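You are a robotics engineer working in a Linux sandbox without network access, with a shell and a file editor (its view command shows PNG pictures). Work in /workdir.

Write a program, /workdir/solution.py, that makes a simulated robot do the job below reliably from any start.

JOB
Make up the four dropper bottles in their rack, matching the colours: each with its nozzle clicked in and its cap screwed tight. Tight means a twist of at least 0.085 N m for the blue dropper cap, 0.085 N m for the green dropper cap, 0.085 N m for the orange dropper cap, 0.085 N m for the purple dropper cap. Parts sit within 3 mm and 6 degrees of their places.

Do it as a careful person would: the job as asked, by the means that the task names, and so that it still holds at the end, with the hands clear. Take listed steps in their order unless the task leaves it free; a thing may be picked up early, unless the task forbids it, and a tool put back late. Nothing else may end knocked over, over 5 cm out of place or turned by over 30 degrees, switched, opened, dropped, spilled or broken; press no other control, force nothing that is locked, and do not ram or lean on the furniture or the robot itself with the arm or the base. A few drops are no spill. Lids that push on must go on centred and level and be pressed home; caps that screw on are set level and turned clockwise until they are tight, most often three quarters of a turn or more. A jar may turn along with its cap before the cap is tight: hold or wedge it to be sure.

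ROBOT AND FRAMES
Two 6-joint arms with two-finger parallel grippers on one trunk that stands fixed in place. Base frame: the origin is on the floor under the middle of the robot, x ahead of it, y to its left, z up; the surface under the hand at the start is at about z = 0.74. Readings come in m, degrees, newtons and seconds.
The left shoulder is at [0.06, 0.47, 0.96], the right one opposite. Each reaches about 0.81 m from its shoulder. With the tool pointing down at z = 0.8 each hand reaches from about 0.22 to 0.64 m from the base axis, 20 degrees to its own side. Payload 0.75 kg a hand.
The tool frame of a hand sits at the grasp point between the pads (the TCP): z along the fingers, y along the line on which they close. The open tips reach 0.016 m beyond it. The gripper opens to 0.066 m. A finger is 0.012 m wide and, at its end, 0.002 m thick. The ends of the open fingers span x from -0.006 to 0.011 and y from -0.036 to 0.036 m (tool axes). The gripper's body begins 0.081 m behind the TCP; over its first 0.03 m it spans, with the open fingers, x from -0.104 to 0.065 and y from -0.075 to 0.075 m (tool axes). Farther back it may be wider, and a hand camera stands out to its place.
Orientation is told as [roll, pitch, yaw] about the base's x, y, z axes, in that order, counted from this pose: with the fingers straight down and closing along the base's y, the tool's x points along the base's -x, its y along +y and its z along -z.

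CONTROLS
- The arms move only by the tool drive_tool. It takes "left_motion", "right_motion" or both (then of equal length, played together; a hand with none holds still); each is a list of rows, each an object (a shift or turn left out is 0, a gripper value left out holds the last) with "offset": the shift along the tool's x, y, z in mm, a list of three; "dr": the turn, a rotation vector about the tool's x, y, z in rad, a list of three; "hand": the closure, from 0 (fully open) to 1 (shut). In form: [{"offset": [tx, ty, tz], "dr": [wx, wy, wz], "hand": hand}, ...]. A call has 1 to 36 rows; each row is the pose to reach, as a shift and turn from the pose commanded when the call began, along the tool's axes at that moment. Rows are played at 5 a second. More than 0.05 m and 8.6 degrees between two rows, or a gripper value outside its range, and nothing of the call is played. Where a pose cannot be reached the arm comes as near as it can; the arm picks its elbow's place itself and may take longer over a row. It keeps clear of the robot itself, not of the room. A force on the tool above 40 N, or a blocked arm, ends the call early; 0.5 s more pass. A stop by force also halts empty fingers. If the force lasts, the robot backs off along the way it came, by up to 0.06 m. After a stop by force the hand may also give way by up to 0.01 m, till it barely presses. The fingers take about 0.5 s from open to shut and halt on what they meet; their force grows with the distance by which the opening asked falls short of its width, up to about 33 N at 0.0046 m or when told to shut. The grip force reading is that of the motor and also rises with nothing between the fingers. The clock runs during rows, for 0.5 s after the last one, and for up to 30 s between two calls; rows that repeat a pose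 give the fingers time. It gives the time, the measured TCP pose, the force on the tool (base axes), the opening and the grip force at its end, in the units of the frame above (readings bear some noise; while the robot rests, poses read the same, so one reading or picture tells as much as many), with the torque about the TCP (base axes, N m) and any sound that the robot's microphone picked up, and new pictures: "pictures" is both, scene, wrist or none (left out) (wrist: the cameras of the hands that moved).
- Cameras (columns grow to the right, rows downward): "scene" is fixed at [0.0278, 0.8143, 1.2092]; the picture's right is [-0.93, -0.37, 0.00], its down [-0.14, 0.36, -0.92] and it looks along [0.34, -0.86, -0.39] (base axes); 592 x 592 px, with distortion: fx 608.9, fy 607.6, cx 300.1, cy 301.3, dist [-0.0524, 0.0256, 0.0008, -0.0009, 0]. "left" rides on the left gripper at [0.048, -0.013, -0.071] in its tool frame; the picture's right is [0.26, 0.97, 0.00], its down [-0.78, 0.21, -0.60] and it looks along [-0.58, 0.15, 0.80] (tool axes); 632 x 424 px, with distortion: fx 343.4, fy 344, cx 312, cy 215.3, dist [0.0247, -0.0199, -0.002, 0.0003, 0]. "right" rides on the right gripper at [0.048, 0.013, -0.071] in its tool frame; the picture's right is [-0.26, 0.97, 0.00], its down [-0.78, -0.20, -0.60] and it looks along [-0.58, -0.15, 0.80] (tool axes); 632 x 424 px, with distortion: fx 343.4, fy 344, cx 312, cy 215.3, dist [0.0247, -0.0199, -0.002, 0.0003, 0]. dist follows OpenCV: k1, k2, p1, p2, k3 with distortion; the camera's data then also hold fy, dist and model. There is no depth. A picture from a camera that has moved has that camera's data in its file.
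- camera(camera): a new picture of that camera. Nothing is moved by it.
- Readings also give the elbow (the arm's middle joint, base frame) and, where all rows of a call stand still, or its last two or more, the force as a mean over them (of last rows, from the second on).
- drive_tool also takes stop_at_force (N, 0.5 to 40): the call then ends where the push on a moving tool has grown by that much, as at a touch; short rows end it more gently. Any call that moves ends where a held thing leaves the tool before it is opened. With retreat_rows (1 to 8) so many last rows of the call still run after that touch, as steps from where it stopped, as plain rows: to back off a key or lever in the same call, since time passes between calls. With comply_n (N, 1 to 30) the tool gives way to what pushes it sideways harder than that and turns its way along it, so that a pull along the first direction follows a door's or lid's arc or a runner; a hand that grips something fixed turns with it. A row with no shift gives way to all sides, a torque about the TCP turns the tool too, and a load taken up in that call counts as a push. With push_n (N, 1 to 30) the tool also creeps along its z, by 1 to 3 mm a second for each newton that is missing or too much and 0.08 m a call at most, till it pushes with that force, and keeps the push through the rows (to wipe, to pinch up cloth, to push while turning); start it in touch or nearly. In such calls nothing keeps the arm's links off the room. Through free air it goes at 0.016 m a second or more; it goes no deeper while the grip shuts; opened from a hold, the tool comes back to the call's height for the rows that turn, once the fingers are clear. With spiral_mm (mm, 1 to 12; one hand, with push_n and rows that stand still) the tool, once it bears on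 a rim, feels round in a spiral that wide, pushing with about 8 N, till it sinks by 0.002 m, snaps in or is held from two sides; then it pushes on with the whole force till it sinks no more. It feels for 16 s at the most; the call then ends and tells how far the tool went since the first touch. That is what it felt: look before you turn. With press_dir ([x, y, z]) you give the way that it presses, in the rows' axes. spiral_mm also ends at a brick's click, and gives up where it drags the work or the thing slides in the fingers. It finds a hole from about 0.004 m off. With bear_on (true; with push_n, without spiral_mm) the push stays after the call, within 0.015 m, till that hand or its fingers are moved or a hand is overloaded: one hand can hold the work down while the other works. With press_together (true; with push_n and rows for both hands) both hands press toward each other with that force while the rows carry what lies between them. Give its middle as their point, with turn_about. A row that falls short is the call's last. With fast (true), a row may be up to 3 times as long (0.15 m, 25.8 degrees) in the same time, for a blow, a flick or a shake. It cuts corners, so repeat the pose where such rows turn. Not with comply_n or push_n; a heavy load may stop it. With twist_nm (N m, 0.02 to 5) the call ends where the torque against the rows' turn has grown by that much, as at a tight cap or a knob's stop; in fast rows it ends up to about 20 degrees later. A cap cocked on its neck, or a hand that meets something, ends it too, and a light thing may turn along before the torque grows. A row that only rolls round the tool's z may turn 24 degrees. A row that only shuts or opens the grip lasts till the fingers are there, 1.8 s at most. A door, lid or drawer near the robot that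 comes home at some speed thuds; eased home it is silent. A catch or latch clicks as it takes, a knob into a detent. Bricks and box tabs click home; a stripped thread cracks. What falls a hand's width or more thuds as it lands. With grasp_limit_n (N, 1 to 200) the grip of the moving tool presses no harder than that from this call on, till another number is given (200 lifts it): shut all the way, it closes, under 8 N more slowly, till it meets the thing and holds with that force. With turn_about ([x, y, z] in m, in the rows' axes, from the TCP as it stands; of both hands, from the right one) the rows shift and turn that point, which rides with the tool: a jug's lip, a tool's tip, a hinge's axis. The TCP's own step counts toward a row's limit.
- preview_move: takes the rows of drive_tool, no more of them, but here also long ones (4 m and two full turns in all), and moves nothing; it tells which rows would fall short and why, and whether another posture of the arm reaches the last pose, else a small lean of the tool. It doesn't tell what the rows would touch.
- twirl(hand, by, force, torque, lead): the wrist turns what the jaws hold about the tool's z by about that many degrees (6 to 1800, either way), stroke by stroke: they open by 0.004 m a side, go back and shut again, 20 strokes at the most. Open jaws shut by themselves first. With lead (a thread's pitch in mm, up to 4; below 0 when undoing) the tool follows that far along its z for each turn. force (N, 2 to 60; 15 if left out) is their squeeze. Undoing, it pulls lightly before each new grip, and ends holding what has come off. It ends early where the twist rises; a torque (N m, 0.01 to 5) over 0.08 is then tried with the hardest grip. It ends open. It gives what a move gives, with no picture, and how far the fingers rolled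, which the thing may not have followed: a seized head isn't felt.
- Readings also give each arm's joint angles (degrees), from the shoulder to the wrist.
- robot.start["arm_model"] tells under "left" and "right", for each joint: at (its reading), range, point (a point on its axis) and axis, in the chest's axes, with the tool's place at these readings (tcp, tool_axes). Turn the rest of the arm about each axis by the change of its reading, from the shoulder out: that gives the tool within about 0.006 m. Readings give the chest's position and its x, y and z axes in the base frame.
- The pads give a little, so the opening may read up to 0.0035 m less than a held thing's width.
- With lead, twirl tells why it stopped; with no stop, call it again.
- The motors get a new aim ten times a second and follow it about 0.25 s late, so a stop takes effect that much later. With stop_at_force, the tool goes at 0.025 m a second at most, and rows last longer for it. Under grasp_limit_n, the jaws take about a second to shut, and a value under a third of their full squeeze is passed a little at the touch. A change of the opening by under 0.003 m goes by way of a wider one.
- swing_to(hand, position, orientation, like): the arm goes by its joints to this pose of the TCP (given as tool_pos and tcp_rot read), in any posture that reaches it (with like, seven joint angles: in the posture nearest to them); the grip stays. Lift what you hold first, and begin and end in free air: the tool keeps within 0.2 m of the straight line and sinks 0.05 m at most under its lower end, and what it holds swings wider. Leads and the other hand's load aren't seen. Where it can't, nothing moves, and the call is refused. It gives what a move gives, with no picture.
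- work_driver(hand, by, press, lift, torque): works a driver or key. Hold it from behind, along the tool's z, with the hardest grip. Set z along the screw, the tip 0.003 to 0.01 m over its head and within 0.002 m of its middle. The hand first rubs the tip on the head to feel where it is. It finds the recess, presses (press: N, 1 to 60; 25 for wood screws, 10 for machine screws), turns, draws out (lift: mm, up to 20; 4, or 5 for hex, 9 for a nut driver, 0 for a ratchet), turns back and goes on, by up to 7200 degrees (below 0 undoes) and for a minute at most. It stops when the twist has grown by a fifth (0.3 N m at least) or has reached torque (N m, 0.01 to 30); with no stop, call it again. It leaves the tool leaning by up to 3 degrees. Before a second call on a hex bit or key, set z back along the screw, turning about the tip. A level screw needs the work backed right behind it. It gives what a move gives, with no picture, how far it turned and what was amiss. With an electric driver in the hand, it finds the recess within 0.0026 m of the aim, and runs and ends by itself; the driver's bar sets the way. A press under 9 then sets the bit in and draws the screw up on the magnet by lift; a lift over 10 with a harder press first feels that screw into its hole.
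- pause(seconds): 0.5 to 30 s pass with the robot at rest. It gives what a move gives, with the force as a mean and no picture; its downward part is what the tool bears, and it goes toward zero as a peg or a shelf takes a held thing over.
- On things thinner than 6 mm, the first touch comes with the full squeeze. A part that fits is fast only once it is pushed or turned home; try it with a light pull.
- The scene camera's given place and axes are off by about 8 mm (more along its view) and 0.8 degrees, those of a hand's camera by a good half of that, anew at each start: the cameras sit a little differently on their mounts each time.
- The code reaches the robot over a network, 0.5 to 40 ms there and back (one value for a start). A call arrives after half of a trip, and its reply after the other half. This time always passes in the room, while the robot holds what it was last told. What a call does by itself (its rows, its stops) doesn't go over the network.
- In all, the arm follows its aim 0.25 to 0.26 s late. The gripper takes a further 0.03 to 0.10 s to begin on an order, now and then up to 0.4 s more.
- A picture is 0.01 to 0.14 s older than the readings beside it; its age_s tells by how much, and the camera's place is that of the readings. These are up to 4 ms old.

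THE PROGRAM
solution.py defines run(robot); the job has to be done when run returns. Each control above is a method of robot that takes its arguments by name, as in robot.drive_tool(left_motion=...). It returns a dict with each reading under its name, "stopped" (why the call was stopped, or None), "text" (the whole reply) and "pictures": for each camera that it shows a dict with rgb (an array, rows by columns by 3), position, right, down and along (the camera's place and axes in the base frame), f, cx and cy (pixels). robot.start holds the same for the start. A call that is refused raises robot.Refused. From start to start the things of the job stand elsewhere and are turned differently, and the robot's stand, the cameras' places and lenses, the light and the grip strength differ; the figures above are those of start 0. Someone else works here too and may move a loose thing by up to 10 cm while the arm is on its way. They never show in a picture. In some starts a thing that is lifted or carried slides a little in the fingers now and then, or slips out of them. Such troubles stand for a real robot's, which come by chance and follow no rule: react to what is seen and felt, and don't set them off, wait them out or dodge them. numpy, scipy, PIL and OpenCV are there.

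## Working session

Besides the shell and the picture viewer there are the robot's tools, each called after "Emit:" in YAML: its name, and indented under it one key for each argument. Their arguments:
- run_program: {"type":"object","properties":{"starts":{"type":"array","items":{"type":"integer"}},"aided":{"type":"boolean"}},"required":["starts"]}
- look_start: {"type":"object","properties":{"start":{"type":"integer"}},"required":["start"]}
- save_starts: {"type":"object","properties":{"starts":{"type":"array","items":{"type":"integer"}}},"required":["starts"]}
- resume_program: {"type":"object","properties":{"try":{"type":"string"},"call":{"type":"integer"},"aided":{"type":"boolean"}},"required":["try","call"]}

Start 0 reads:
clock: 0.0
left_tool_pos: [0.2759, 0.0851, 1.0759]
left_tcp_rot: [0.7, 0.5, -0.3]
left_contact_force: [-1.1, -0.5, 0.6]
left_wrist_torque: [0.03, 0.03, -0.01]
left_grip_width: 0.0658
left_finger_force: 0.0
left_joint angles: [60.7, 17.8, 0.0, 63.0, 0.2, 100.1, 60.4]
left_elbow: [0.1337, 0.3418, 1.2252]
right_tool_pos: [0.4295, -0.2983, 1.0123]
right_tcp_rot: [-0.3, 0.8, 0.1]
right_contact_force: [0.0, 0.2, -0.8]
right_wrist_torque: [-0.04, 0.02, 0.01]
right_grip_width: 0.0663
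right_finger_force: 0.1
right_joint angles: [24.9, 10.3, 0.0, 85.9, 0.1, 84.7, 24.7]
right_elbow: [0.1629, -0.4213, 1.2422]
chest position: [0.0, -0.0, 0.96]
chest axes: [[1.0, 0.0, 0.0], [0.0, 1.0, 0.0], [0.0, 0.0, 1.0]]
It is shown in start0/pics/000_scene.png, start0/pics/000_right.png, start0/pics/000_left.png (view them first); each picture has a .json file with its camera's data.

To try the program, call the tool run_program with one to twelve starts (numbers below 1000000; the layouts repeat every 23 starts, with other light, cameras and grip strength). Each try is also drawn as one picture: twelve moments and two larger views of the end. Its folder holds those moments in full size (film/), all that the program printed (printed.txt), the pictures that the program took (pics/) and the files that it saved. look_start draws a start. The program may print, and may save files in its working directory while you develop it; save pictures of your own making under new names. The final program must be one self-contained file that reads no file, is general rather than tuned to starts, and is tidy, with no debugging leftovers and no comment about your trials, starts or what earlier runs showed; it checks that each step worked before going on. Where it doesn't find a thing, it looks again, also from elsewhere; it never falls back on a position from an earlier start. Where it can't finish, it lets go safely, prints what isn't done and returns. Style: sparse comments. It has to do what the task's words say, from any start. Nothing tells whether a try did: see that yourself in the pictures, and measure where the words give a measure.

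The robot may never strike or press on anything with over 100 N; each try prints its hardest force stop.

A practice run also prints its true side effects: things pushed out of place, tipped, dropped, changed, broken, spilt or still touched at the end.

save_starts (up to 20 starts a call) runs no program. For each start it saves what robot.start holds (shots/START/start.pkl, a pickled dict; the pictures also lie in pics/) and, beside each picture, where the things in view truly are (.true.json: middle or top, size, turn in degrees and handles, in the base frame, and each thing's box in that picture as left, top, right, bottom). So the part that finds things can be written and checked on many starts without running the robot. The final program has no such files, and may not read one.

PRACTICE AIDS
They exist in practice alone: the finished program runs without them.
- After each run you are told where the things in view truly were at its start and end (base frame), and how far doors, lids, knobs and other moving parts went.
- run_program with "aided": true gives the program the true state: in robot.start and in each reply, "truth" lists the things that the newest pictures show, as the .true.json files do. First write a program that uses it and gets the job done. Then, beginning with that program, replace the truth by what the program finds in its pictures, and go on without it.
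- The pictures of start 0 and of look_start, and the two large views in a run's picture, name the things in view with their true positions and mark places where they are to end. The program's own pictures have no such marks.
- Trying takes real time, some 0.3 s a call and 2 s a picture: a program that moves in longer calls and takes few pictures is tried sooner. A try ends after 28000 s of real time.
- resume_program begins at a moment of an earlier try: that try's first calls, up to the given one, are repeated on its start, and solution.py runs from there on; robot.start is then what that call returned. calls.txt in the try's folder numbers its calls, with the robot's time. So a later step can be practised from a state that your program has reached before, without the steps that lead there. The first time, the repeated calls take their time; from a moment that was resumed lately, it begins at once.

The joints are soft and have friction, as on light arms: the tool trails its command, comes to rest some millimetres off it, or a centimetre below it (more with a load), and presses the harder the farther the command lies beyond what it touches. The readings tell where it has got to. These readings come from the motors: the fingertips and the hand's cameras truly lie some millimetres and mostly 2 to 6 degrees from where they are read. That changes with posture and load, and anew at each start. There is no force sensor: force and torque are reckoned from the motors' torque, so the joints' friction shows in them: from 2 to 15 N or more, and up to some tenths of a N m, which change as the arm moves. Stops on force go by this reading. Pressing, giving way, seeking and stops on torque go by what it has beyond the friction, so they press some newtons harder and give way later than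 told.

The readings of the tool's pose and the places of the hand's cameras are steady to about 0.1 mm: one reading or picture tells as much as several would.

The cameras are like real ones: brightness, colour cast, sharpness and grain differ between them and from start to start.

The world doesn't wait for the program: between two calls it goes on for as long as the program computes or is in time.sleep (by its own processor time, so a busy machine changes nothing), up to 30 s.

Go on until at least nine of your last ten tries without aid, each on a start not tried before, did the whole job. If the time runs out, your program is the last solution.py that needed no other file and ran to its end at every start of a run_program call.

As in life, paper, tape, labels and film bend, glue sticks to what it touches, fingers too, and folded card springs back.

```bash
cd /workdir; ls -laR . | head -50; cat start0/pics/*.json; nproc; python3 -c "import cv2, scipy, numpy; print(cv2.__version__, scipy.__version__, numpy.__version__)"
```

```text
.:
total 16
drwxr-xr-x  4 agent agent 4096 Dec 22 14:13 .
drwxr-xr-x 22 root  root  4096 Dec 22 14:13 ..
drwxr-xr-x  2 agent agent 4096 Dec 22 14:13 pics
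drwxr-xr-x  3 agent agent 4096 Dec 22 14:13 start0

./pics:
total 8
drwxr-xr-x 2 agent agent 4096 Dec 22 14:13 .
drwxr-xr-x 4 agent agent 4096 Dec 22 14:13 ..

./start0:
total 12
drwxr-xr-x 3 agent agent 4096 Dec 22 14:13 .
drwxr-xr-x 4 agent agent 4096 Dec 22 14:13 ..
drwxr-xr-x 2 agent agent 4096 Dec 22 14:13 pics

./start0/pics:
total 1076
drwxr-xr-x 2 agent agent   4096 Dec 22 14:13 .
drwxr-xr-x 3 agent agent   4096 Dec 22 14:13 ..
-rw-r--r-- 1 agent agent    275 Jan  1  1970 000_left.json
-rw-r--r-- 1 agent agent 338185 Jan  1  1970 000_left.png
-rw-r--r-- 1 agent agent    276 Jan  1  1970 000_right.json
-rw-r--r-- 1 agent agent 295524 Jan  1  1970 000_right.png
-rw-r--r-- 1 agent agent    275 Jan  1  1970 000_scene.json
-rw-r--r-- 1 agent agent 440982 Jan  1  1970 000_scene.png
{"position": [0.2279, 0.0711, 1.1469], "right": [-0.2502, 0.9681, 0.0146], "down": [0.7825, 0.1932, 0.592], "along": [0.5702, 0.1596, -0.8058], "f": 343.4, "cx": 312.0, "cy": 215.3, "fy": 344.0, "dist": [0.0247, -0.0199, -0.002, 0.0003, 0], "model": "radial", "age_s": 0.033}{"position": [0.3831, -0.2854, 1.0836], "right": [0.2547, 0.967, -0.0081], "down": [0.7846, -0.2017, 0.5862], "along": [0.5653, -0.1556, -0.81], "f": 343.4, "cx": 312.0, "cy": 215.3, "fy": 344.0, "dist": [0.0247, -0.0199, -0.002, 0.0003, 0], "model": "radial", "age_s": 0.035}{"position": [0.0278, 0.8143, 1.2092], "right": [-0.9294, -0.369, 0.0], "down": [-0.1434, 0.3612, -0.9214], "along": [0.34, -0.8564, -0.3886], "f": 608.9, "cx": 300.1, "cy": 301.3, "fy": 607.6, "dist": [-0.0524, 0.0256, 0.0008, -0.0009, 0], "model": "radial", "age_s": 0.103}2
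4.12.0 1.16.1 2.3.5
```

View /workdir/start0/pics/000_scene.png

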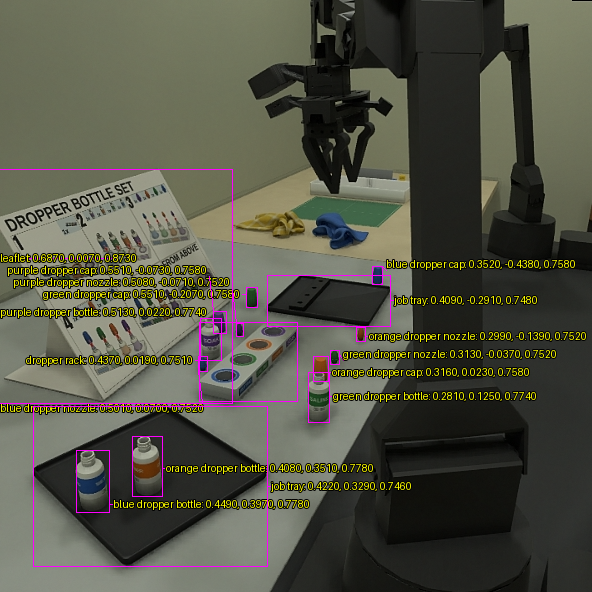

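View /workdir/start0/pics/000_right.png

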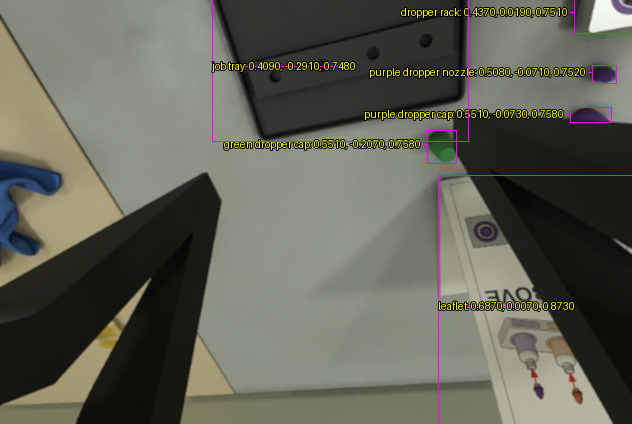

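View /workdir/start0/pics/000_left.png

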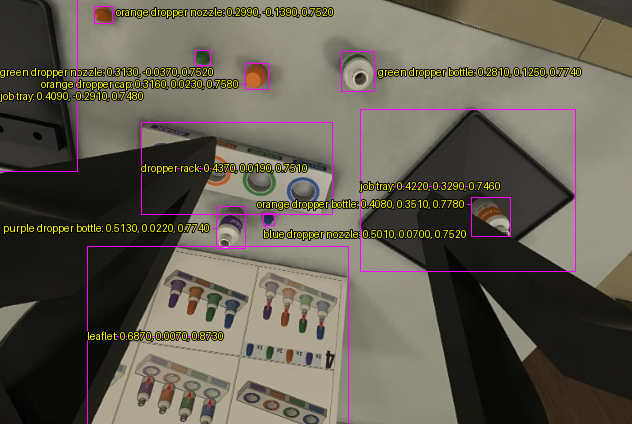

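Emit:
save_starts:
  starts: [0,1,2,3,4,5,6,7,8,9,10,11,12,13,14,15,16,17,18,19]

```text
shots/0: start.pkl, pics/000_scene.true.json, pics/000_right.true.json, pics/000_left.true.json
shots/1: start.pkl, pics/000_scene.true.json, pics/000_right.true.json, pics/000_left.true.json
shots/2: start.pkl, pics/000_scene.true.json, pics/000_right.true.json, pics/000_left.true.json
shots/3: start.pkl, pics/000_scene.true.json, pics/000_right.true.json, pics/000_left.true.json
shots/4: start.pkl, pics/000_scene.true.json, pics/000_right.true.json, pics/000_left.true.json
shots/5: start.pkl, pics/000_scene.true.json, pics/000_right.true.json, pics/000_left.true.json
shots/6: start.pkl, pics/000_scene.true.json, pics/000_right.true.json, pics/000_left.true.json
shots/7: start.pkl, pics/000_scene.true.json, pics/000_right.true.json, pics/000_left.true.json
shots/8: start.pkl, pics/000_scene.true.json, pics/000_right.true.json, pics/000_left.true.json
shots/9: start.pkl, pics/000_scene.true.json, pics/000_right.true.json, pics/000_left.true.json
shots/10: start.pkl, pics/000_scene.true.json, pics/000_right.true.json, pics/000_left.true.json
shots/11: start.pkl, pics/000_scene.true.json, pics/000_right.true.json, pics/000_left.true.json
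shots/12: start.pkl, pics/000_scene.true.json, pics/000_right.true.json, pics/000_left.true.json
shots/13: start.pkl, pics/000_scene.true.json, pics/000_right.true.json, pics/000_left.true.json
shots/14: start.pkl, pics/000_scene.true.json, pics/000_right.true.json, pics/000_left.true.json
shots/15: start.pkl, pics/000_scene.true.json, pics/000_right.true.json, pics/000_left.true.json
shots/16: start.pkl, pics/000_scene.true.json, pics/000_right.true.json, pics/000_left.true.json
shots/17: start.pkl, pics/000_scene.true.json, pics/000_right.true.json, pics/000_left.true.json
shots/18: start.pkl, pics/000_scene.true.json, pics/000_right.true.json, pics/000_left.true.json
shots/19: start.pkl, pics/000_scene.true.json, pics/000_right.true.json, pics/000_left.true.json
```

Emit:
look_start:
  start: 1

```text
clock: 0.0
left_tool_pos: [0.2767, 0.0836, 1.0644]
left_tcp_rot: [0.9, 0.4, -0.2]
left_contact_force: [-0.2, -0.5, 0.1]
left_wrist_torque: [-0.01, -0.01, -0.01]
left_grip_width: 0.0659
left_finger_force: 0.0
left_joint angles: [60.7, 17.8, 0.0, 65.2, 0.0, 98.0, 60.5]
left_elbow: [0.1331, 0.3405, 1.2258]
right_tool_pos: [0.2619, -0.1213, 1.0786]
right_tcp_rot: [-0.7, 0.4, 0.2]
right_contact_force: [-0.5, 1.6, 0.0]
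right_wrist_torque: [-0.01, 0.0, 0.01]
right_grip_width: 0.0661
right_finger_force: 0.1
right_joint angles: [59.9, 9.4, 0.0, 74.5, 0.0, 97.0, 59.7]
right_elbow: [0.1138, -0.3766, 1.2431]
chest position: [0.0001, 0.0, 0.9601]
chest axes: [[1.0, 0.0, 0.0], [0.0, 1.0, 0.0], [0.0, 0.0, 1.0]]
pictures: runs/002_start1/pics/000_scene.png, runs/002_start1/pics/000_right.png, runs/002_start1/pics/000_left.png
```

```bash
cd /workdir; cat shots/0/pics/000_scene.true.json; echo; python3 -c "
import pickle
d=pickle.load(open('shots/0/start.pkl','rb'))
for k,v in d.items():
    if k=='pictures':
        for c,p in v.items(): print(c,{kk:(vv.shape if kk=='rgb' else vv) for kk,vv in p.items()})
    else: print(k,repr(v))
"; ls shots/0/pics
```

```text
{"time_s": 0.0, "things": [{"name": "dropper rack", "centre": [0.437, 0.019, 0.751], "size": [0.236, 0.064, 0.022], "yaw": -90.0, "tilt": 0, "foot_top_z": [0.74, 0.762], "box": [199, 322, 297, 401]}, {"name": "blue dropper bottle", "centre": [0.449, 0.397, 0.778], "size": [0.03, 0.03, 0.068], "yaw": -154.0, "tilt": 0, "foot_top_z": [0.744, 0.812], "box": [76, 450, 109, 512]}, {"name": "green dropper bottle", "centre": [0.281, 0.125, 0.774], "size": [0.03, 0.03, 0.068], "yaw": 116.0, "tilt": 0, "foot_top_z": [0.74, 0.808], "box": [308, 372, 329, 422]}, {"name": "orange dropper bottle", "centre": [0.408, 0.351, 0.778], "size": [0.03, 0.03, 0.068], "yaw": -125.0, "tilt": 0, "foot_top_z": [0.744, 0.812], "box": [132, 436, 162, 496]}, {"name": "purple dropper bottle", "centre": [0.513, 0.022, 0.774], "size": [0.03, 0.03, 0.068], "yaw": -50.0, "tilt": 0, "foot_top_z": [0.74, 0.808], "box": [200, 318, 221, 360]}, {"name": "blue dropper nozzle", "centre": [0.501, 0.07, 0.752], "size": [0.014, 0.014, 0.024], "yaw": -162.0, "tilt": 0, "foot_top_z":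 [0.74, 0.764], "box": [198, 356, 207, 371]}, {"name": "blue dropper cap", "centre": [0.352, -0.438, 0.758], "size": [0.022, 0.022, 0.036], "yaw": -111.0, "tilt": 0, "foot_top_z": [0.74, 0.776], "box": [372, 266, 382, 284]}, {"name": "green dropper nozzle", "centre": [0.313, -0.037, 0.752], "size": [0.014, 0.014, 0.024], "yaw": -161.0, "tilt": 0, "foot_top_z": [0.74, 0.764], "box": [330, 350, 339, 364]}, {"name": "green dropper cap", "centre": [0.551, -0.207, 0.758], "size": [0.022, 0.022, 0.036], "yaw": -13.0, "tilt": 0, "foot_top_z": [0.74, 0.776], "box": [246, 287, 257, 307]}, {"name": "orange dropper nozzle", "centre": [0.299, -0.139, 0.752], "size": [0.014, 0.014, 0.024], "yaw": 22.0, "tilt": 0, "foot_top_z": [0.74, 0.764], "box": [356, 327, 365, 341]}, {"name": "orange dropper cap", "centre": [0.316, 0.023, 0.758], "size": [0.022, 0.022, 0.036], "yaw": -99.0, "tilt": 0, "foot_top_z": [0.74, 0.776], "box": [313, 356, 328, 381]}, {"name": "purple dropper nozzle", "centre": [0.508, -0.071, 0.752], "size": [0.014, 0.014, 0.024], "yaw": 35.0, "tilt": 0, "foot_top_z": [0.74, 0.764], "box": [236, 323, 243, 336]}, {"name": "purple dropper cap", "centre": [0.551, -0.073, 0.758], "size": [0.022, 0.022, 0.036], "yaw": -86.0, "tilt": 0, "foot_top_z": [0.74, 0.776], "box": [213, 311, 226, 333]}, {"name": "job tray", "centre": [0.409, -0.291, 0.748], "size": [0.2, 0.21, 0.016], "yaw": -88.0, "tilt": 0, "foot_top_z": [0.74, 0.756], "box": [267, 275, 390, 326]}, {"name": "leaflet", "centre": [0.687, 0.007, 0.873], "size": [0.42, 0.193, 0.265], "yaw": -88.0, "tilt": 0, "foot_top_z": [0.74, 1.005], "box": [-5, 169, 232, 403]}, {"name": "job tray", "centre": [0.422, 0.329, 0.746], "size": [0.2, 0.21, 0.012], "yaw": -111.0, "tilt": 0, "foot_top_z": [0.74, 0.752], "box": [33, 406, 267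, 566]}]}
stopped None
text 'clock: 0.0\nleft_tool_pos: [0.2759, 0.0851, 1.0759]\nleft_tcp_rot: [0.7, 0.5, -0.3]\nleft_contact_force: [-1.1, -0.5, 0.6]\nleft_wrist_torque: [0.03, 0.03, -0.01]\nleft_grip_width: 0.0658\nleft_finger_force: 0.0\nleft_joint angles: [60.7, 17.8, 0.0, 63.0, 0.2, 100.1, 60.4]\nleft_elbow: [0.1337, 0.3418, 1.2252]\nright_tool_pos: [0.4295, -0.2983, 1.0123]\nright_tcp_rot: [-0.3, 0.8, 0.1]\nright_contact_force: [0.0, 0.2, -0.8]\nright_wrist_torque: [-0.04, 0.02, 0.01]\nright_grip_width: 0.0663\nright_finger_force: 0.1\nright_joint angles: [24.9, 10.3, 0.0, 85.9, 0.1, 84.7, 24.7]\nright_elbow: [0.1629, -0.4213, 1.2422]\nchest position: [0.0, -0.0, 0.96]\nchest axes: [[1.0, 0.0, 0.0], [0.0, 1.0, 0.0], [0.0, 0.0, 1.0]]'
clock 0.0
left_tool_pos [0.2759, 0.0851, 1.0759]
left_tcp_rot [0.7, 0.5, -0.3]
left_contact_force [-1.1, -0.5, 0.6]
left_wrist_torque [0.03, 0.03, -0.01]
left_grip_width 0.0658
left_finger_force 0.0
left_joint angles [60.7, 17.8, 0.0, 63.0, 0.2, 100.1, 60.4]
left_elbow [0.1337, 0.3418, 1.2252]
right_tool_pos [0.4295, -0.2983, 1.0123]
right_tcp_rot [-0.3, 0.8, 0.1]
right_contact_force [0.0, 0.2, -0.8]
right_wrist_torque [-0.04, 0.02, 0.01]
right_grip_width 0.0663
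right_finger_force 0.1
right_joint angles [24.9, 10.3, 0.0, 85.9, 0.1, 84.7, 24.7]
right_elbow [0.1629, -0.4213, 1.2422]
chest position [0.0, -0.0, 0.96]
chest axes [[1.0, 0.0, 0.0], [0.0, 1.0, 0.0], [0.0, 0.0, 1.0]]
scene {'position': array([0.0278, 0.8143, 1.2092]), 'right': array([-0.9294, -0.369 ,  0.    ]), 'down': array([-0.1434,  0.3612, -0.9214]), 'along': array([ 0.34  , -0.8564, -0.3886]), 'f': 608.9, 'cx': 300.1, 'cy': 301.3, 'fy': 607.6, 'dist': array([-0.0524,  0.0256,  0.0008, -0.0009,  0.    ]), 'model': 'radial', 'age_s': 0.103, 'rgb': (592, 592, 3)}
right {'position': array([ 0.3831, -0.2854,  1.0836]), 'right': array([ 0.2547,  0.967 , -0.0081]), 'down': array([ 0.7846, -0.2017,  0.5862]), 'along': array([ 0.5653, -0.1556, -0.81  ]), 'f': 343.4, 'cx': 312.0, 'cy': 215.3, 'fy': 344.0, 'dist': array([ 0.0247, -0.0199, -0.002 ,  0.0003,  0.    ]), 'model': 'radial', 'age_s': 0.035, 'rgb': (424, 632, 3)}
left {'position': array([0.2279, 0.0711, 1.1469]), 'right': array([-0.2502,  0.9681,  0.0146]), 'down': array([0.7825, 0.1932, 0.592 ]), 'along': array([ 0.5702,  0.1596, -0.8058]), 'f': 343.4, 'cx': 312.0, 'cy': 215.3, 'fy': 344.0, 'dist': array([ 0.0247, -0.0199, -0.002 ,  0.0003,  0.    ]), 'model': 'radial', 'age_s': 0.033, 'rgb': (424, 632, 3)}
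arm_model {'left': {'at': [60.69, 17.78, 0.0, 62.98, 0.16, 100.13, 60.38], 'range': [[-175.0, 175.0], [-104.0, 70.0], [0.0, 0.0], [2.0, 178.0], [-175.0, 175.0], [-105.0, 126.0], [-175.0, 175.0]], 'point': [[0.06, 0.47, -0.048], [0.06, 0.47, 0.0], [0.06, 0.47, 0.0], [0.1326, 0.3407, 0.2675], [0.2293, 0.1686, 0.2996], [0.2776, 0.0825, 0.3157], [0.2765, 0.0838, 0.211]], 'axis': [[0.0, 0.0, -1.0], [0.872, 0.4896, 0.0], [0.0, 0.0, 0.0], [0.872, 0.4896, 0.0], [-0.4832, 0.8606, -0.1606], [0.8722, 0.4892, -0.0027], [0.0099, -0.0121, 0.9999]], 'slides': [False, False, False, False, False, False, False], 'tcp': [0.2757, 0.0849, 0.116], 'tool_axes': [[-0.9999, 0.005, 0.0092], [0.0051, 0.9999, 0.0121], [-0.0091, 0.0121, -0.9999]]}, 'right': {'at': [24.88, 10.34, 0.0, 85.87, 0.1, 84.69, 24.68], 'range': [[-175.0, 175.0], [-104.0, 70.0], [0.0, 0.0], [2.0, 178.0], [-175.0, 175.0], [-105.0, 126.0], [-175.0, 175.0]], 'point': [[0.06, -0.47, -0.0481], [0.06, -0.47, 0.0], [0.06, -0.47, 0.0], [0.162, -0.4227, 0.2844], [0.3423, -0.339, 0.2628], [0.4325, -0.2972, 0.252], [0.431, -0.2977, 0.1473]], 'axis': [[0.0, 0.0, 1.0], [-0.4208, 0.9072, 0.0], [0.0, 0.0, 0.0], [-0.4208, 0.9072, 0.0], [0.9019, 0.4183, -0.108], [-0.4206, 0.9072, 0.0017], [-0.0149, -0.005, -0.9999]], 'slides': [False, False, False, False, False, False, False], 'tcp': [0.4296, -0.2982, 0.0523], 'tool_axes': [[-0.9999, -0.0026, 0.0141], [-0.0027, 1.0, -0.0049], [-0.0141, -0.005, -0.9999]]}}
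000_left.json
000_left.png
000_left.true.json
000_right.json
000_right.png
000_right.true.json
000_scene.json
000_scene.png
000_scene.true.json
```

```bash
cd /workdir; mkdir -p v; python3 -c "
import cv2,numpy as np
ims=[cv2.imread(f'shots/{i}/pics/000_scene.png') for i in range(12)]
for k in range(3):
    a=ims[4*k:4*k+4]
    cv2.imwrite(f'v/s{k}.png',np.vstack([np.hstack(a[:2]),np.hstack(a[2:])]))
im=cv2.imread('shots/0/pics/000_scene.png')
cv2.imwrite('v/z0.png',cv2.resize(im[160:570,0:410],None,fx=3,fy=3,interpolation=cv2.INTER_CUBIC))
"
```

```text
(no output)
```

View /workdir/v/z0.png

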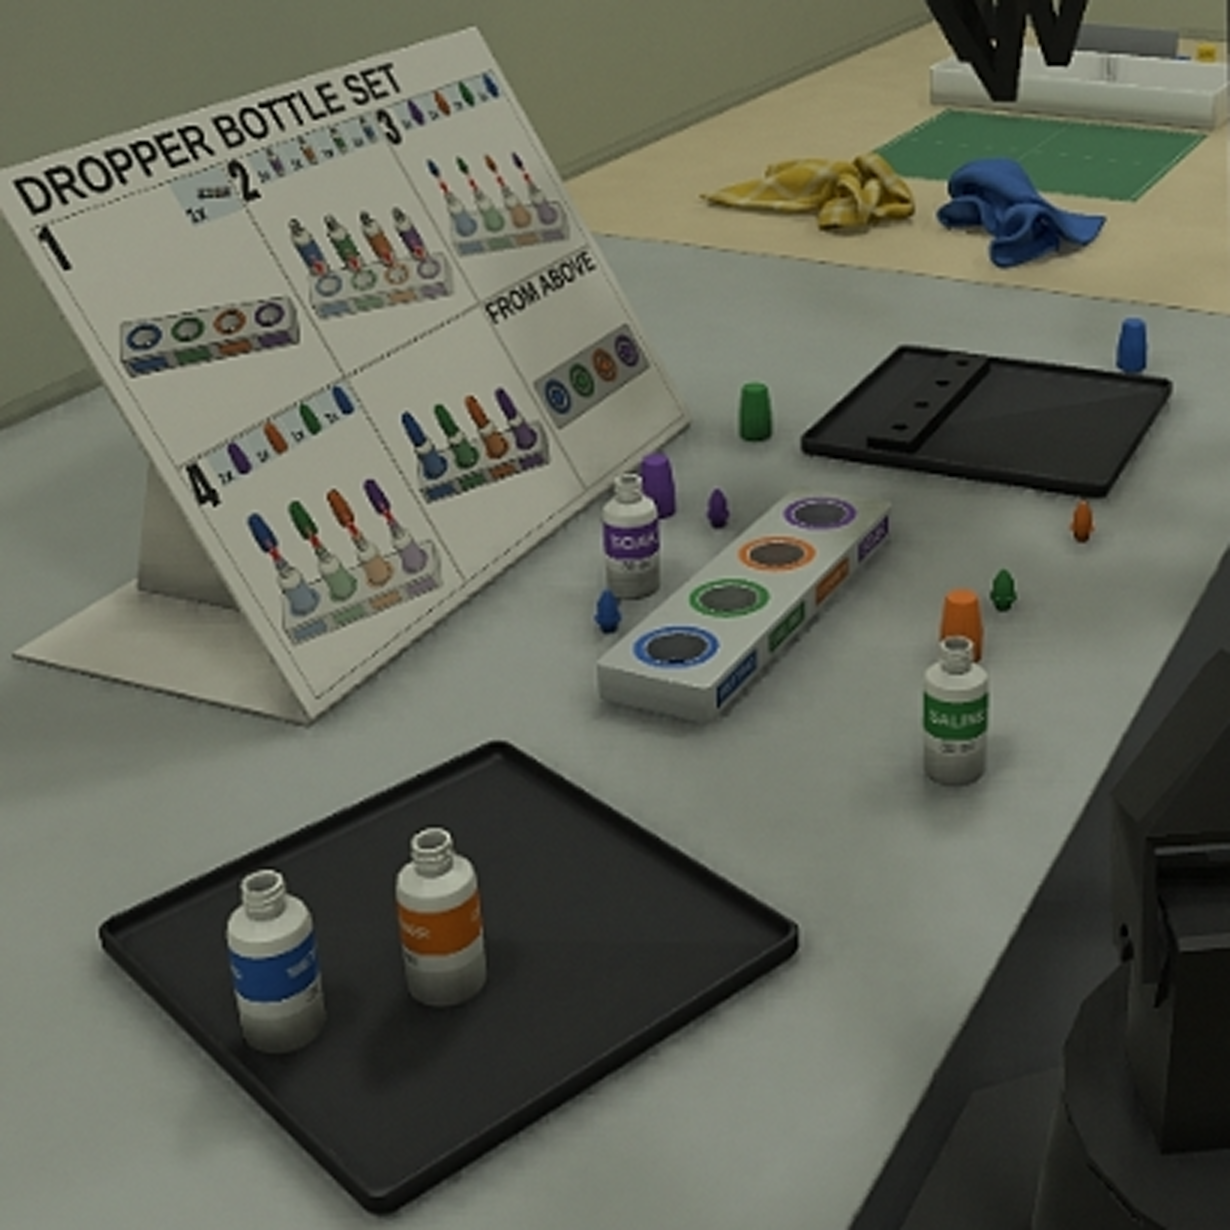

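View /workdir/v/s0.png

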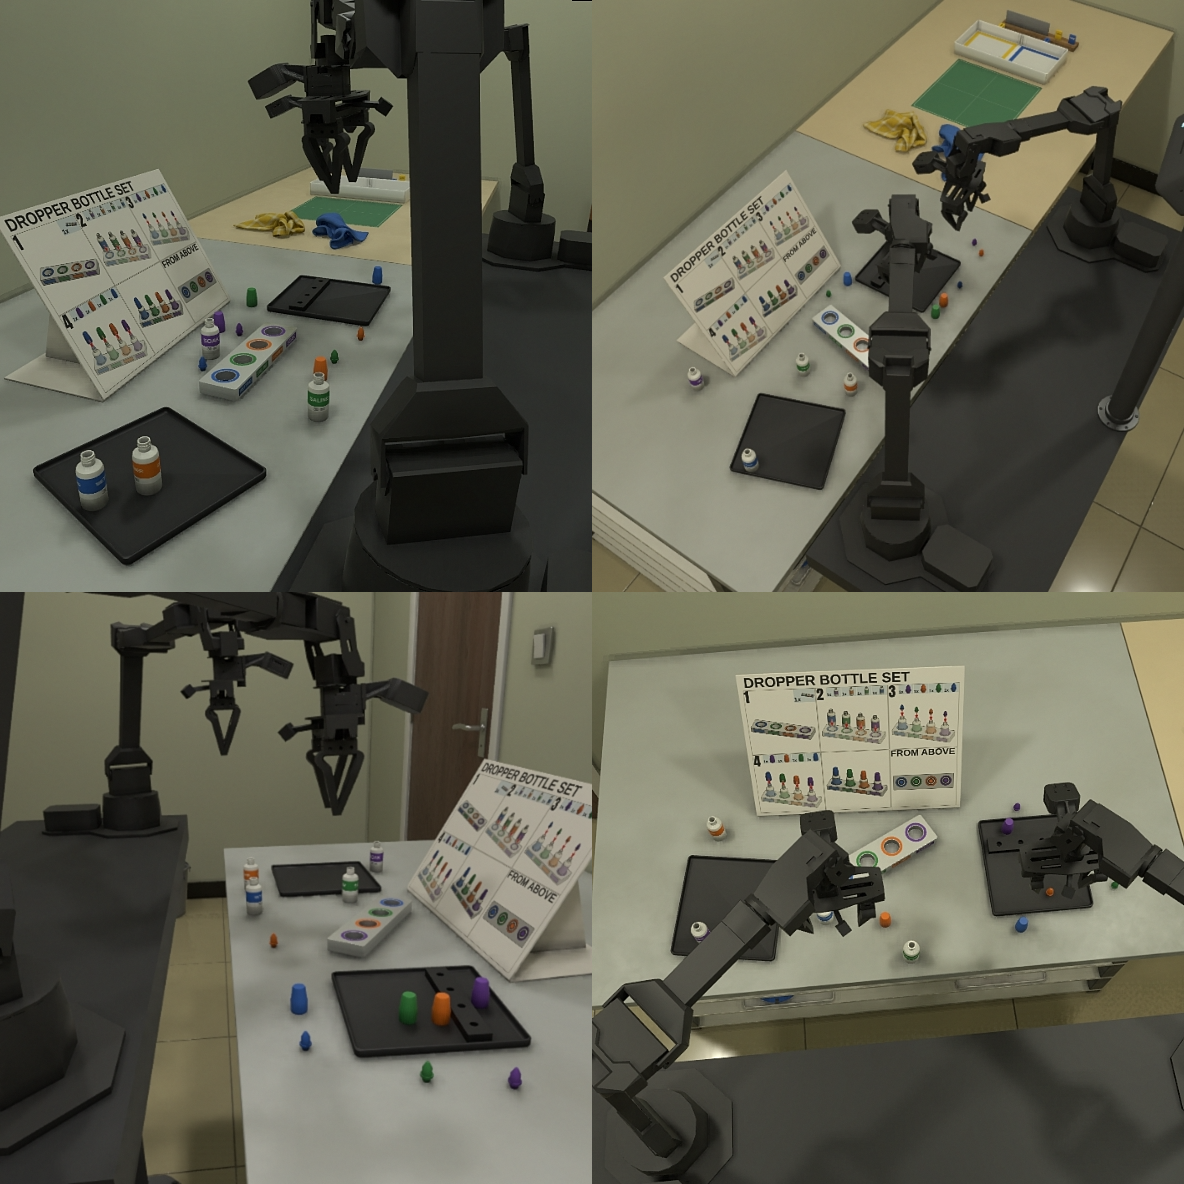

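Emit:
save_starts:
  starts: [20,21,22,23,24,25,26,27,28,29]

```text
shots/20: start.pkl, pics/000_scene.true.json, pics/000_right.true.json, pics/000_left.true.json
shots/21: start.pkl, pics/000_scene.true.json, pics/000_right.true.json, pics/000_left.true.json
shots/22: start.pkl, pics/000_scene.true.json, pics/000_right.true.json, pics/000_left.true.json
shots/23: start.pkl, pics/000_scene.true.json, pics/000_right.true.json, pics/000_left.true.json
shots/24: start.pkl, pics/000_scene.true.json, pics/000_right.true.json, pics/000_left.true.json
shots/25: start.pkl, pics/000_scene.true.json, pics/000_right.true.json, pics/000_left.true.json
shots/26: start.pkl, pics/000_scene.true.json, pics/000_right.true.json, pics/000_left.true.json
shots/27: start.pkl, pics/000_scene.true.json, pics/000_right.true.json, pics/000_left.true.json
shots/28: start.pkl, pics/000_scene.true.json, pics/000_right.true.json, pics/000_left.true.json
shots/29: start.pkl, pics/000_scene.true.json, pics/000_right.true.json, pics/000_left.true.json
```

View /workdir/v/s1.png

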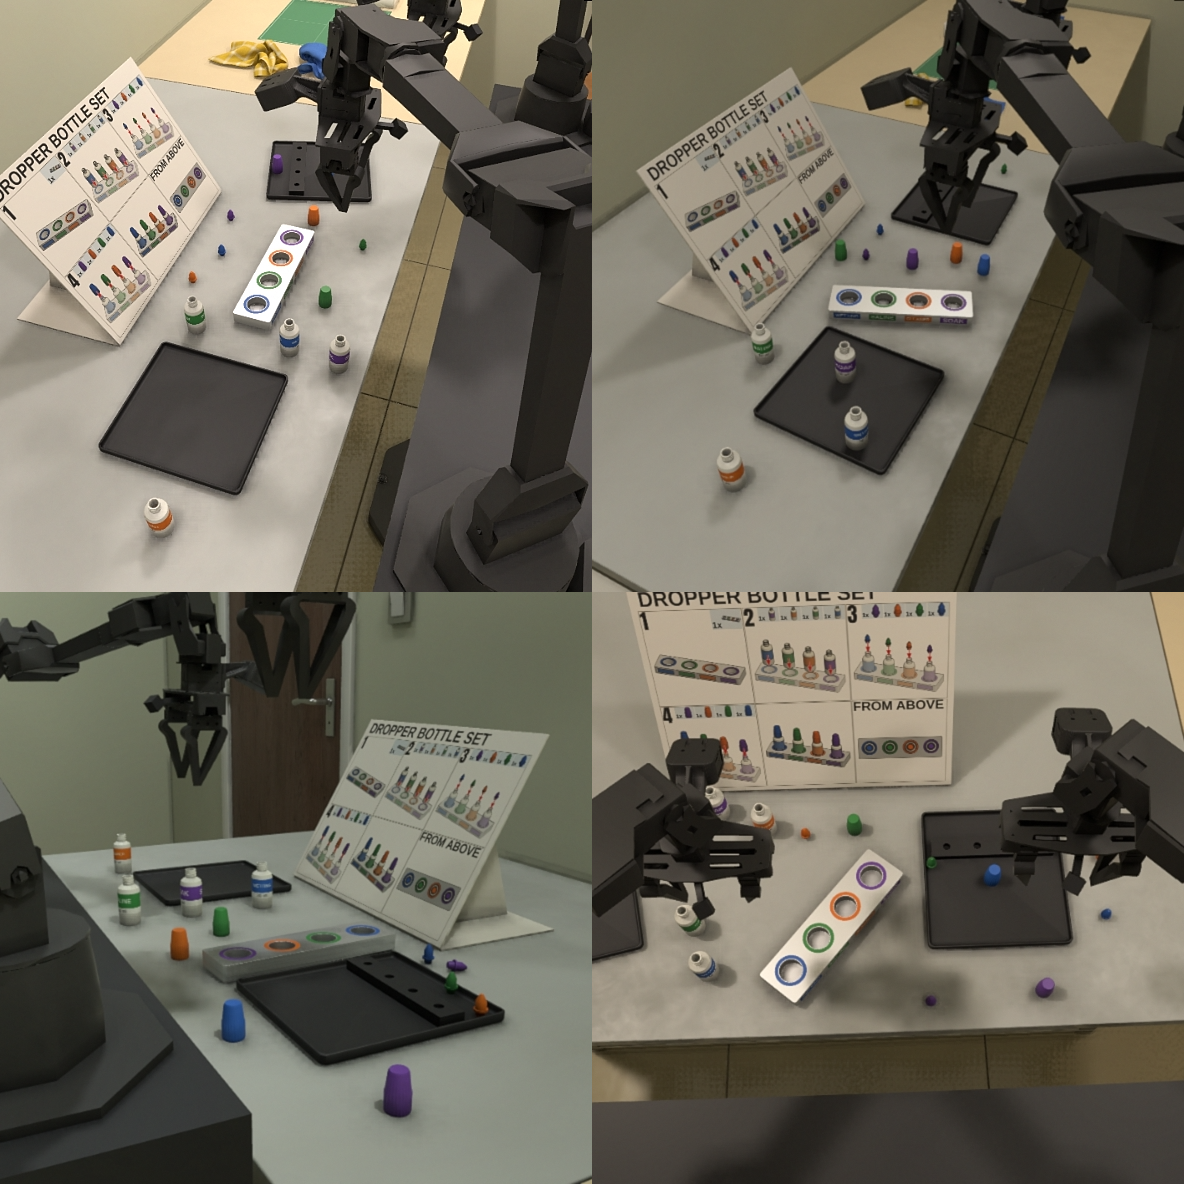

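View /workdir/v/s2.png

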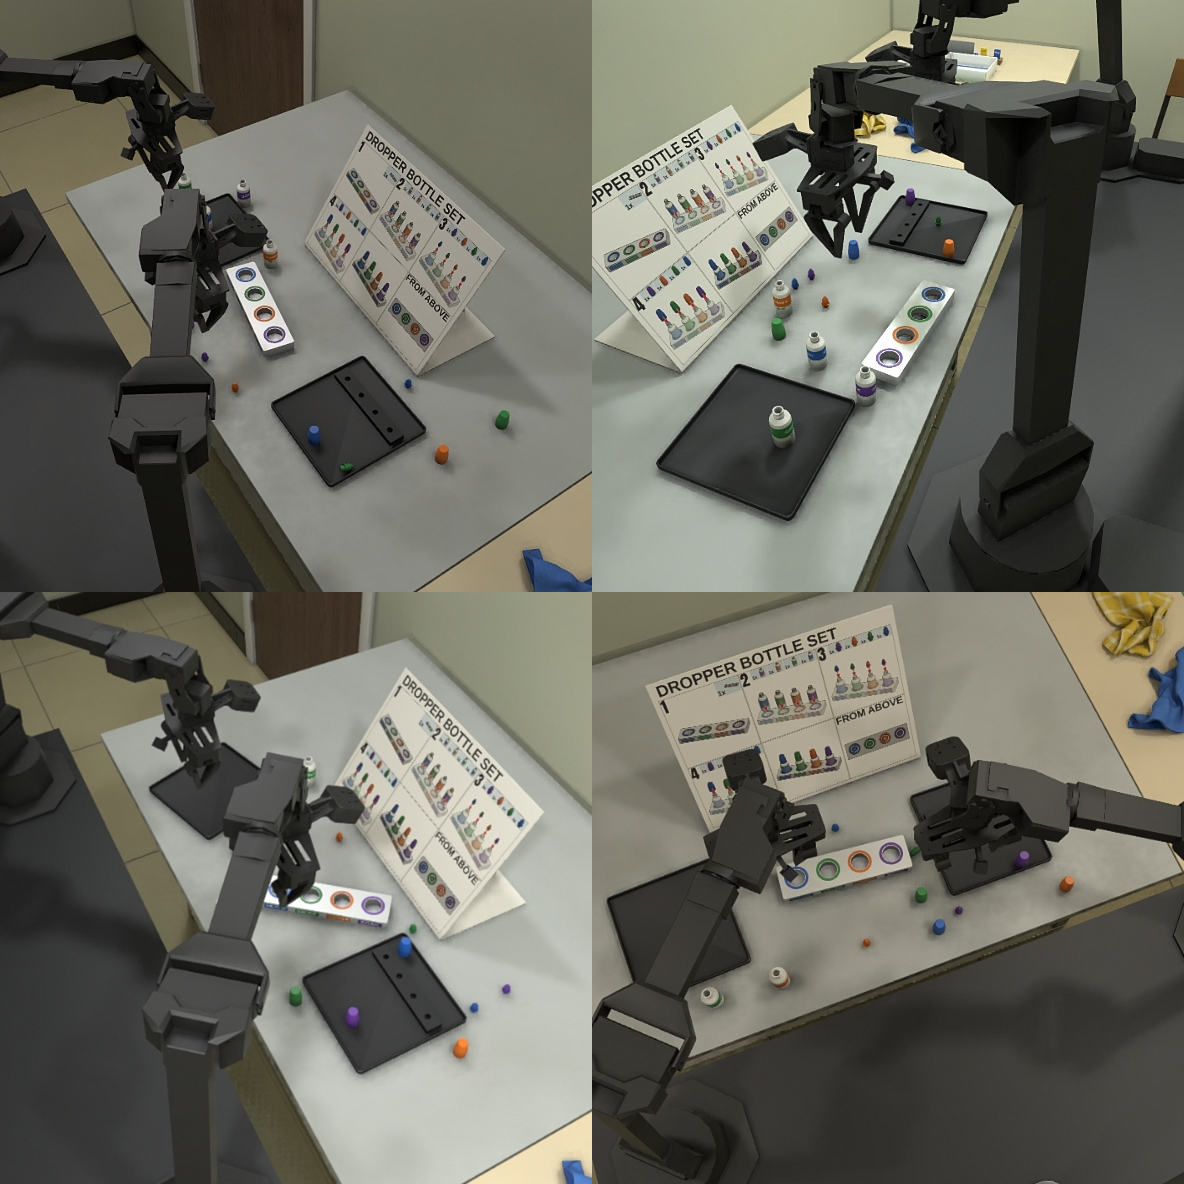

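```bash
cd /workdir; cat > tab.py <<'E'
import json,glob,pickle,numpy as np
def truth(s):
    T={}
    for c in ['scene','left','right']:
        for t in json.load(open(f'shots/{s}/pics/000_{c}.true.json'))['things']:
            n=t['name']
            if n=='job tray': n+= 'L' if t['centre'][1]>0 else 'R'
            T[n]=t
    return T
if __name__=='__main__':
  for s in range(30):
    T=truth(s)
    r=T.get('dropper rack'); l=T.get('leaflet')
    print(s,len(T),'rack',r['centre'],r['yaw'],r['size'],'leaf',l['centre'],l['yaw'], 'tilted',[(n,t['tilt'],t['centre'],t['size']) for n,t in T.items() if t['tilt']>0], [n for n in T if 'dropper' not in n and 'tray' not in n and n!='leaflet'])
  for kind in ['bottle','nozzle','cap']:
    P=np.array([t['centre'] for s in range(23) for n,t in truth(s).items() if n.endswith(kind)])
    print(kind,P.min(0),P.max(0),len(P), sorted(set(P[:,2])))
  import itertools
  for s in range(23):
    T=truth(s); it=[(n,np.array(t['centre'][:2])) for n,t in T.items() if n.split()[-1] in('bottle','nozzle','cap')]
    print(s,sorted((round(np.linalg.norm(a[1]-b[1]),3),a[0].split()[-1],b[0].split()[-1]) for a,b in itertools.combinations(it,2))[:2])
E
python3 tab.py | sed 's/np.float64//g'
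```

```text
0 16 rack [0.437, 0.019, 0.751] -90.0 [0.236, 0.064, 0.022] leaf [0.687, 0.007, 0.873] -88.0 tilted [] []Traceback (most recent call last):
  File "/workdir/tab.py", line 14, in <module>
    print(s,len(T),'rack',r['centre'],r['yaw'],r['size'],'leaf',l['centre'],l['yaw'], 'tilted',[(n,t['tilt'],t['centre'],t['size']) for n,t in T.items() if t['tilt']>0], [n for n in T if 'dropper' not in n and 'tray' not in n and n!='leaflet'])
                                                                ~^^^^^^^^^^
TypeError: 'NoneType' object is not subscriptable
```

```bash
cd /workdir; sed -i "s/l=T.get('leaflet')/l=T.get('leaflet',{'centre':None,'yaw':None})/" tab.py; python3 tab.py | sed 's/np.float64//g'
```

```text
0 16 rack [0.437, 0.019, 0.751] -90.0 [0.236, 0.064, 0.022] leaf [0.687, 0.007, 0.873] -88.0 tilted [] []
1 14 rack [0.416, 0.095, 0.751] 167.0 [0.236, 0.064, 0.022] leaf None None tilted [] []
2 16 rack [0.511, 0.009, 0.751] -126.0 [0.236, 0.064, 0.022] leaf [0.738, -0.001, 0.873] -87.0 tilted [] []
3 14 rack [0.567, 0.084, 0.751] -62.0 [0.236, 0.064, 0.022] leaf None None tilted [] []
4 15 rack [0.463, 0.049, 0.751] -90.0 [0.236, 0.064, 0.022] leaf None None tilted [] []
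5 15 rack [0.449, 0.012, 0.751] -158.0 [0.236, 0.064, 0.022] leaf None None tilted [] []
6 16 rack [0.431, -0.17, 0.751] -177.0 [0.236, 0.064, 0.022] leaf [0.693, -0.018, 0.873] -91.0 tilted [('purple dropper nozzle', 101, [0.573, -0.289, 0.746], [0.014, 0.014, 0.024])] []
7 16 rack [0.414, 0.062, 0.751] -40.0 [0.236, 0.064, 0.022] leaf [0.733, 0.094, 0.873] -90.0 tilted [] []
8 15 rack [0.47, 0.089, 0.751] -100.0 [0.236, 0.064, 0.022] leaf None None tilted [('green dropper nozzle', 101, [0.415, -0.307, 0.75], [0.014, 0.014, 0.024])] []
9 16 rack [0.297, 0.122, 0.751] 85.0 [0.236, 0.064, 0.022] leaf [0.693, 0.13, 0.873] -92.0 tilted [] []
10 15 rack [0.486, 0.0, 0.751] -40.0 [0.236, 0.064, 0.022] leaf None None tilted [] []
11 16 rack [0.436, 0.087, 0.751] -95.0 [0.236, 0.064, 0.022] leaf [0.693, 0.086, 0.873] -89.0 tilted [('green dropper nozzle', 101, [0.424, -0.044, 0.746], [0.014, 0.014, 0.024])] []
12 16 rack [0.314, 0.247, 0.751] -75.0 [0.236, 0.064, 0.022] leaf [0.693, 0.256, 0.873] -92.0 tilted [] []
13 15 rack [0.459, 0.17, 0.751] -98.0 [0.236, 0.064, 0.022] leaf None None tilted [] []
14 15 rack [0.435, 0.141, 0.751] 7.0 [0.236, 0.064, 0.022] leaf None None tilted [] []
15 16 rack [0.418, -0.004, 0.751] 147.0 [0.236, 0.064, 0.022] leaf [0.74, 0.027, 0.873] -91.0 tilted [] []
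16 15 rack [0.501, 0.058, 0.751] -14.0 [0.236, 0.064, 0.022] leaf None None tilted [] []
17 16 rack [0.498, 0.066, 0.751] -93.0 [0.236, 0.064, 0.022] leaf [0.718, 0.015, 0.873] -90.0 tilted [('blue dropper cap', 180, [0.304, -0.308, 0.758], [0.022, 0.022, 0.036])] []
18 15 rack [0.436, 0.094, 0.751] -96.0 [0.236, 0.064, 0.022] leaf [0.688, 0.031, 0.873] -90.0 tilted [] []
19 16 rack [0.433, 0.028, 0.751] 58.0 [0.236, 0.064, 0.022] leaf [0.682, -0.045, 0.873] -98.0 tilted [] []
20 14 rack [0.494, -0.061, 0.751] 178.0 [0.236, 0.064, 0.022] leaf None None tilted [('blue dropper cap', 180, [0.66, -0.163, 0.758], [0.022, 0.022, 0.036]), ('green dropper nozzle', 101, [0.492, -0.151, 0.75], [0.014, 0.014, 0.024])] []
21 16 rack [0.46, -0.03, 0.751] -84.0 [0.236, 0.064, 0.022] leaf [0.74, -0.074, 0.873] -87.0 tilted [('blue dropper nozzle', 101, [0.549, -0.39, 0.75], [0.014, 0.014, 0.024])] []
22 16 rack [0.416, 0.002, 0.751] -85.0 [0.236, 0.064, 0.022] leaf [0.692, 0.061, 0.873] -94.0 tilted [] []
23 16 rack [0.437, 0.019, 0.751] -90.0 [0.236, 0.064, 0.022] leaf [0.687, 0.007, 0.873] -88.0 tilted [] []
24 16 rack [0.416, 0.095, 0.751] 167.0 [0.236, 0.064, 0.022] leaf [0.685, 0.114, 0.873] -92.0 tilted [] []
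25 15 rack [0.511, 0.009, 0.751] -126.0 [0.236, 0.064, 0.022] leaf None None tilted [] []
26 15 rack [0.567, 0.083, 0.751] -62.0 [0.236, 0.064, 0.022] leaf None None tilted [] []
27 15 rack [0.463, 0.049, 0.751] -90.0 [0.236, 0.064, 0.022] leaf [0.743, 0.065, 0.873] -89.0 tilted [] []
28 15 rack [0.449, 0.012, 0.751] -158.0 [0.236, 0.064, 0.022] leaf None None tilted [] []
29 16 rack [0.431, -0.17, 0.751] -177.0 [0.236, 0.064, 0.022] leaf [0.693, -0.018, 0.873] -91.0 tilted [('purple dropper nozzle', 101, [0.573, -0.289, 0.746], [0.014, 0.014, 0.024])] []
bottle [0.258 0.022 0.774] [0.655 0.615 0.778] 92 [(0.774), (0.778)]
nozzle [ 0.261 -0.503  0.746] [0.671 0.131 0.756] 92 [(0.746), (0.75), (0.752), (0.756)]
cap [ 0.266 -0.508  0.758] [0.703 0.227 0.762] 91 [(0.758), (0.762)]
0 [((0.043), 'nozzle', 'cap'), ((0.049), 'bottle', 'nozzle')]
1 [((0.042), 'nozzle', 'nozzle'), ((0.043), 'cap', 'cap')]
2 [((0.04), 'cap', 'cap'), ((0.073), 'cap', 'cap')]
3 [((0.056), 'nozzle', 'cap'), ((0.075), 'nozzle', 'nozzle')]
4 [((0.081), 'bottle', 'bottle'), ((0.081), 'nozzle', 'nozzle')]
5 [((0.047), 'cap', 'nozzle'), ((0.057), 'cap', 'cap')]
6 [((0.039), 'nozzle', 'nozzle'), ((0.062), 'nozzle', 'nozzle')]
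7 [((0.06), 'bottle', 'nozzle'), ((0.07), 'bottle', 'bottle')]
8 [((0.08), 'cap', 'nozzle'), ((0.095), 'nozzle', 'cap')]
9 [((0.04), 'nozzle', 'nozzle'), ((0.061), 'bottle', 'cap')]
10 [((0.05), 'cap', 'nozzle'), ((0.065), 'bottle', 'bottle')]
11 [((0.048), 'cap', 'nozzle'), ((0.066), 'bottle', 'bottle')]
12 [((0.066), 'bottle', 'nozzle'), ((0.088), 'cap', 'nozzle')]
13 [((0.064), 'bottle', 'bottle'), ((0.074), 'nozzle', 'nozzle')]
14 [((0.037), 'nozzle', 'nozzle'), ((0.075), 'cap', 'cap')]
15 [((0.045), 'nozzle', 'cap'), ((0.05), 'cap', 'nozzle')]
16 [((0.058), 'nozzle', 'cap'), ((0.064), 'nozzle', 'nozzle')]
17 [((0.045), 'nozzle', 'cap'), ((0.05), 'nozzle', 'cap')]
18 [((0.096), 'bottle', 'cap'), ((0.096), 'bottle', 'cap')]
19 [((0.054), 'cap', 'cap'), ((0.064), 'nozzle', 'cap')]
20 [((0.079), 'bottle', 'nozzle'), ((0.088), 'bottle', 'cap')]
21 [((0.055), 'nozzle', 'nozzle'), ((0.064), 'bottle', 'bottle')]
22 [((0.059), 'cap', 'nozzle'), ((0.074), 'nozzle', 'cap')]
```

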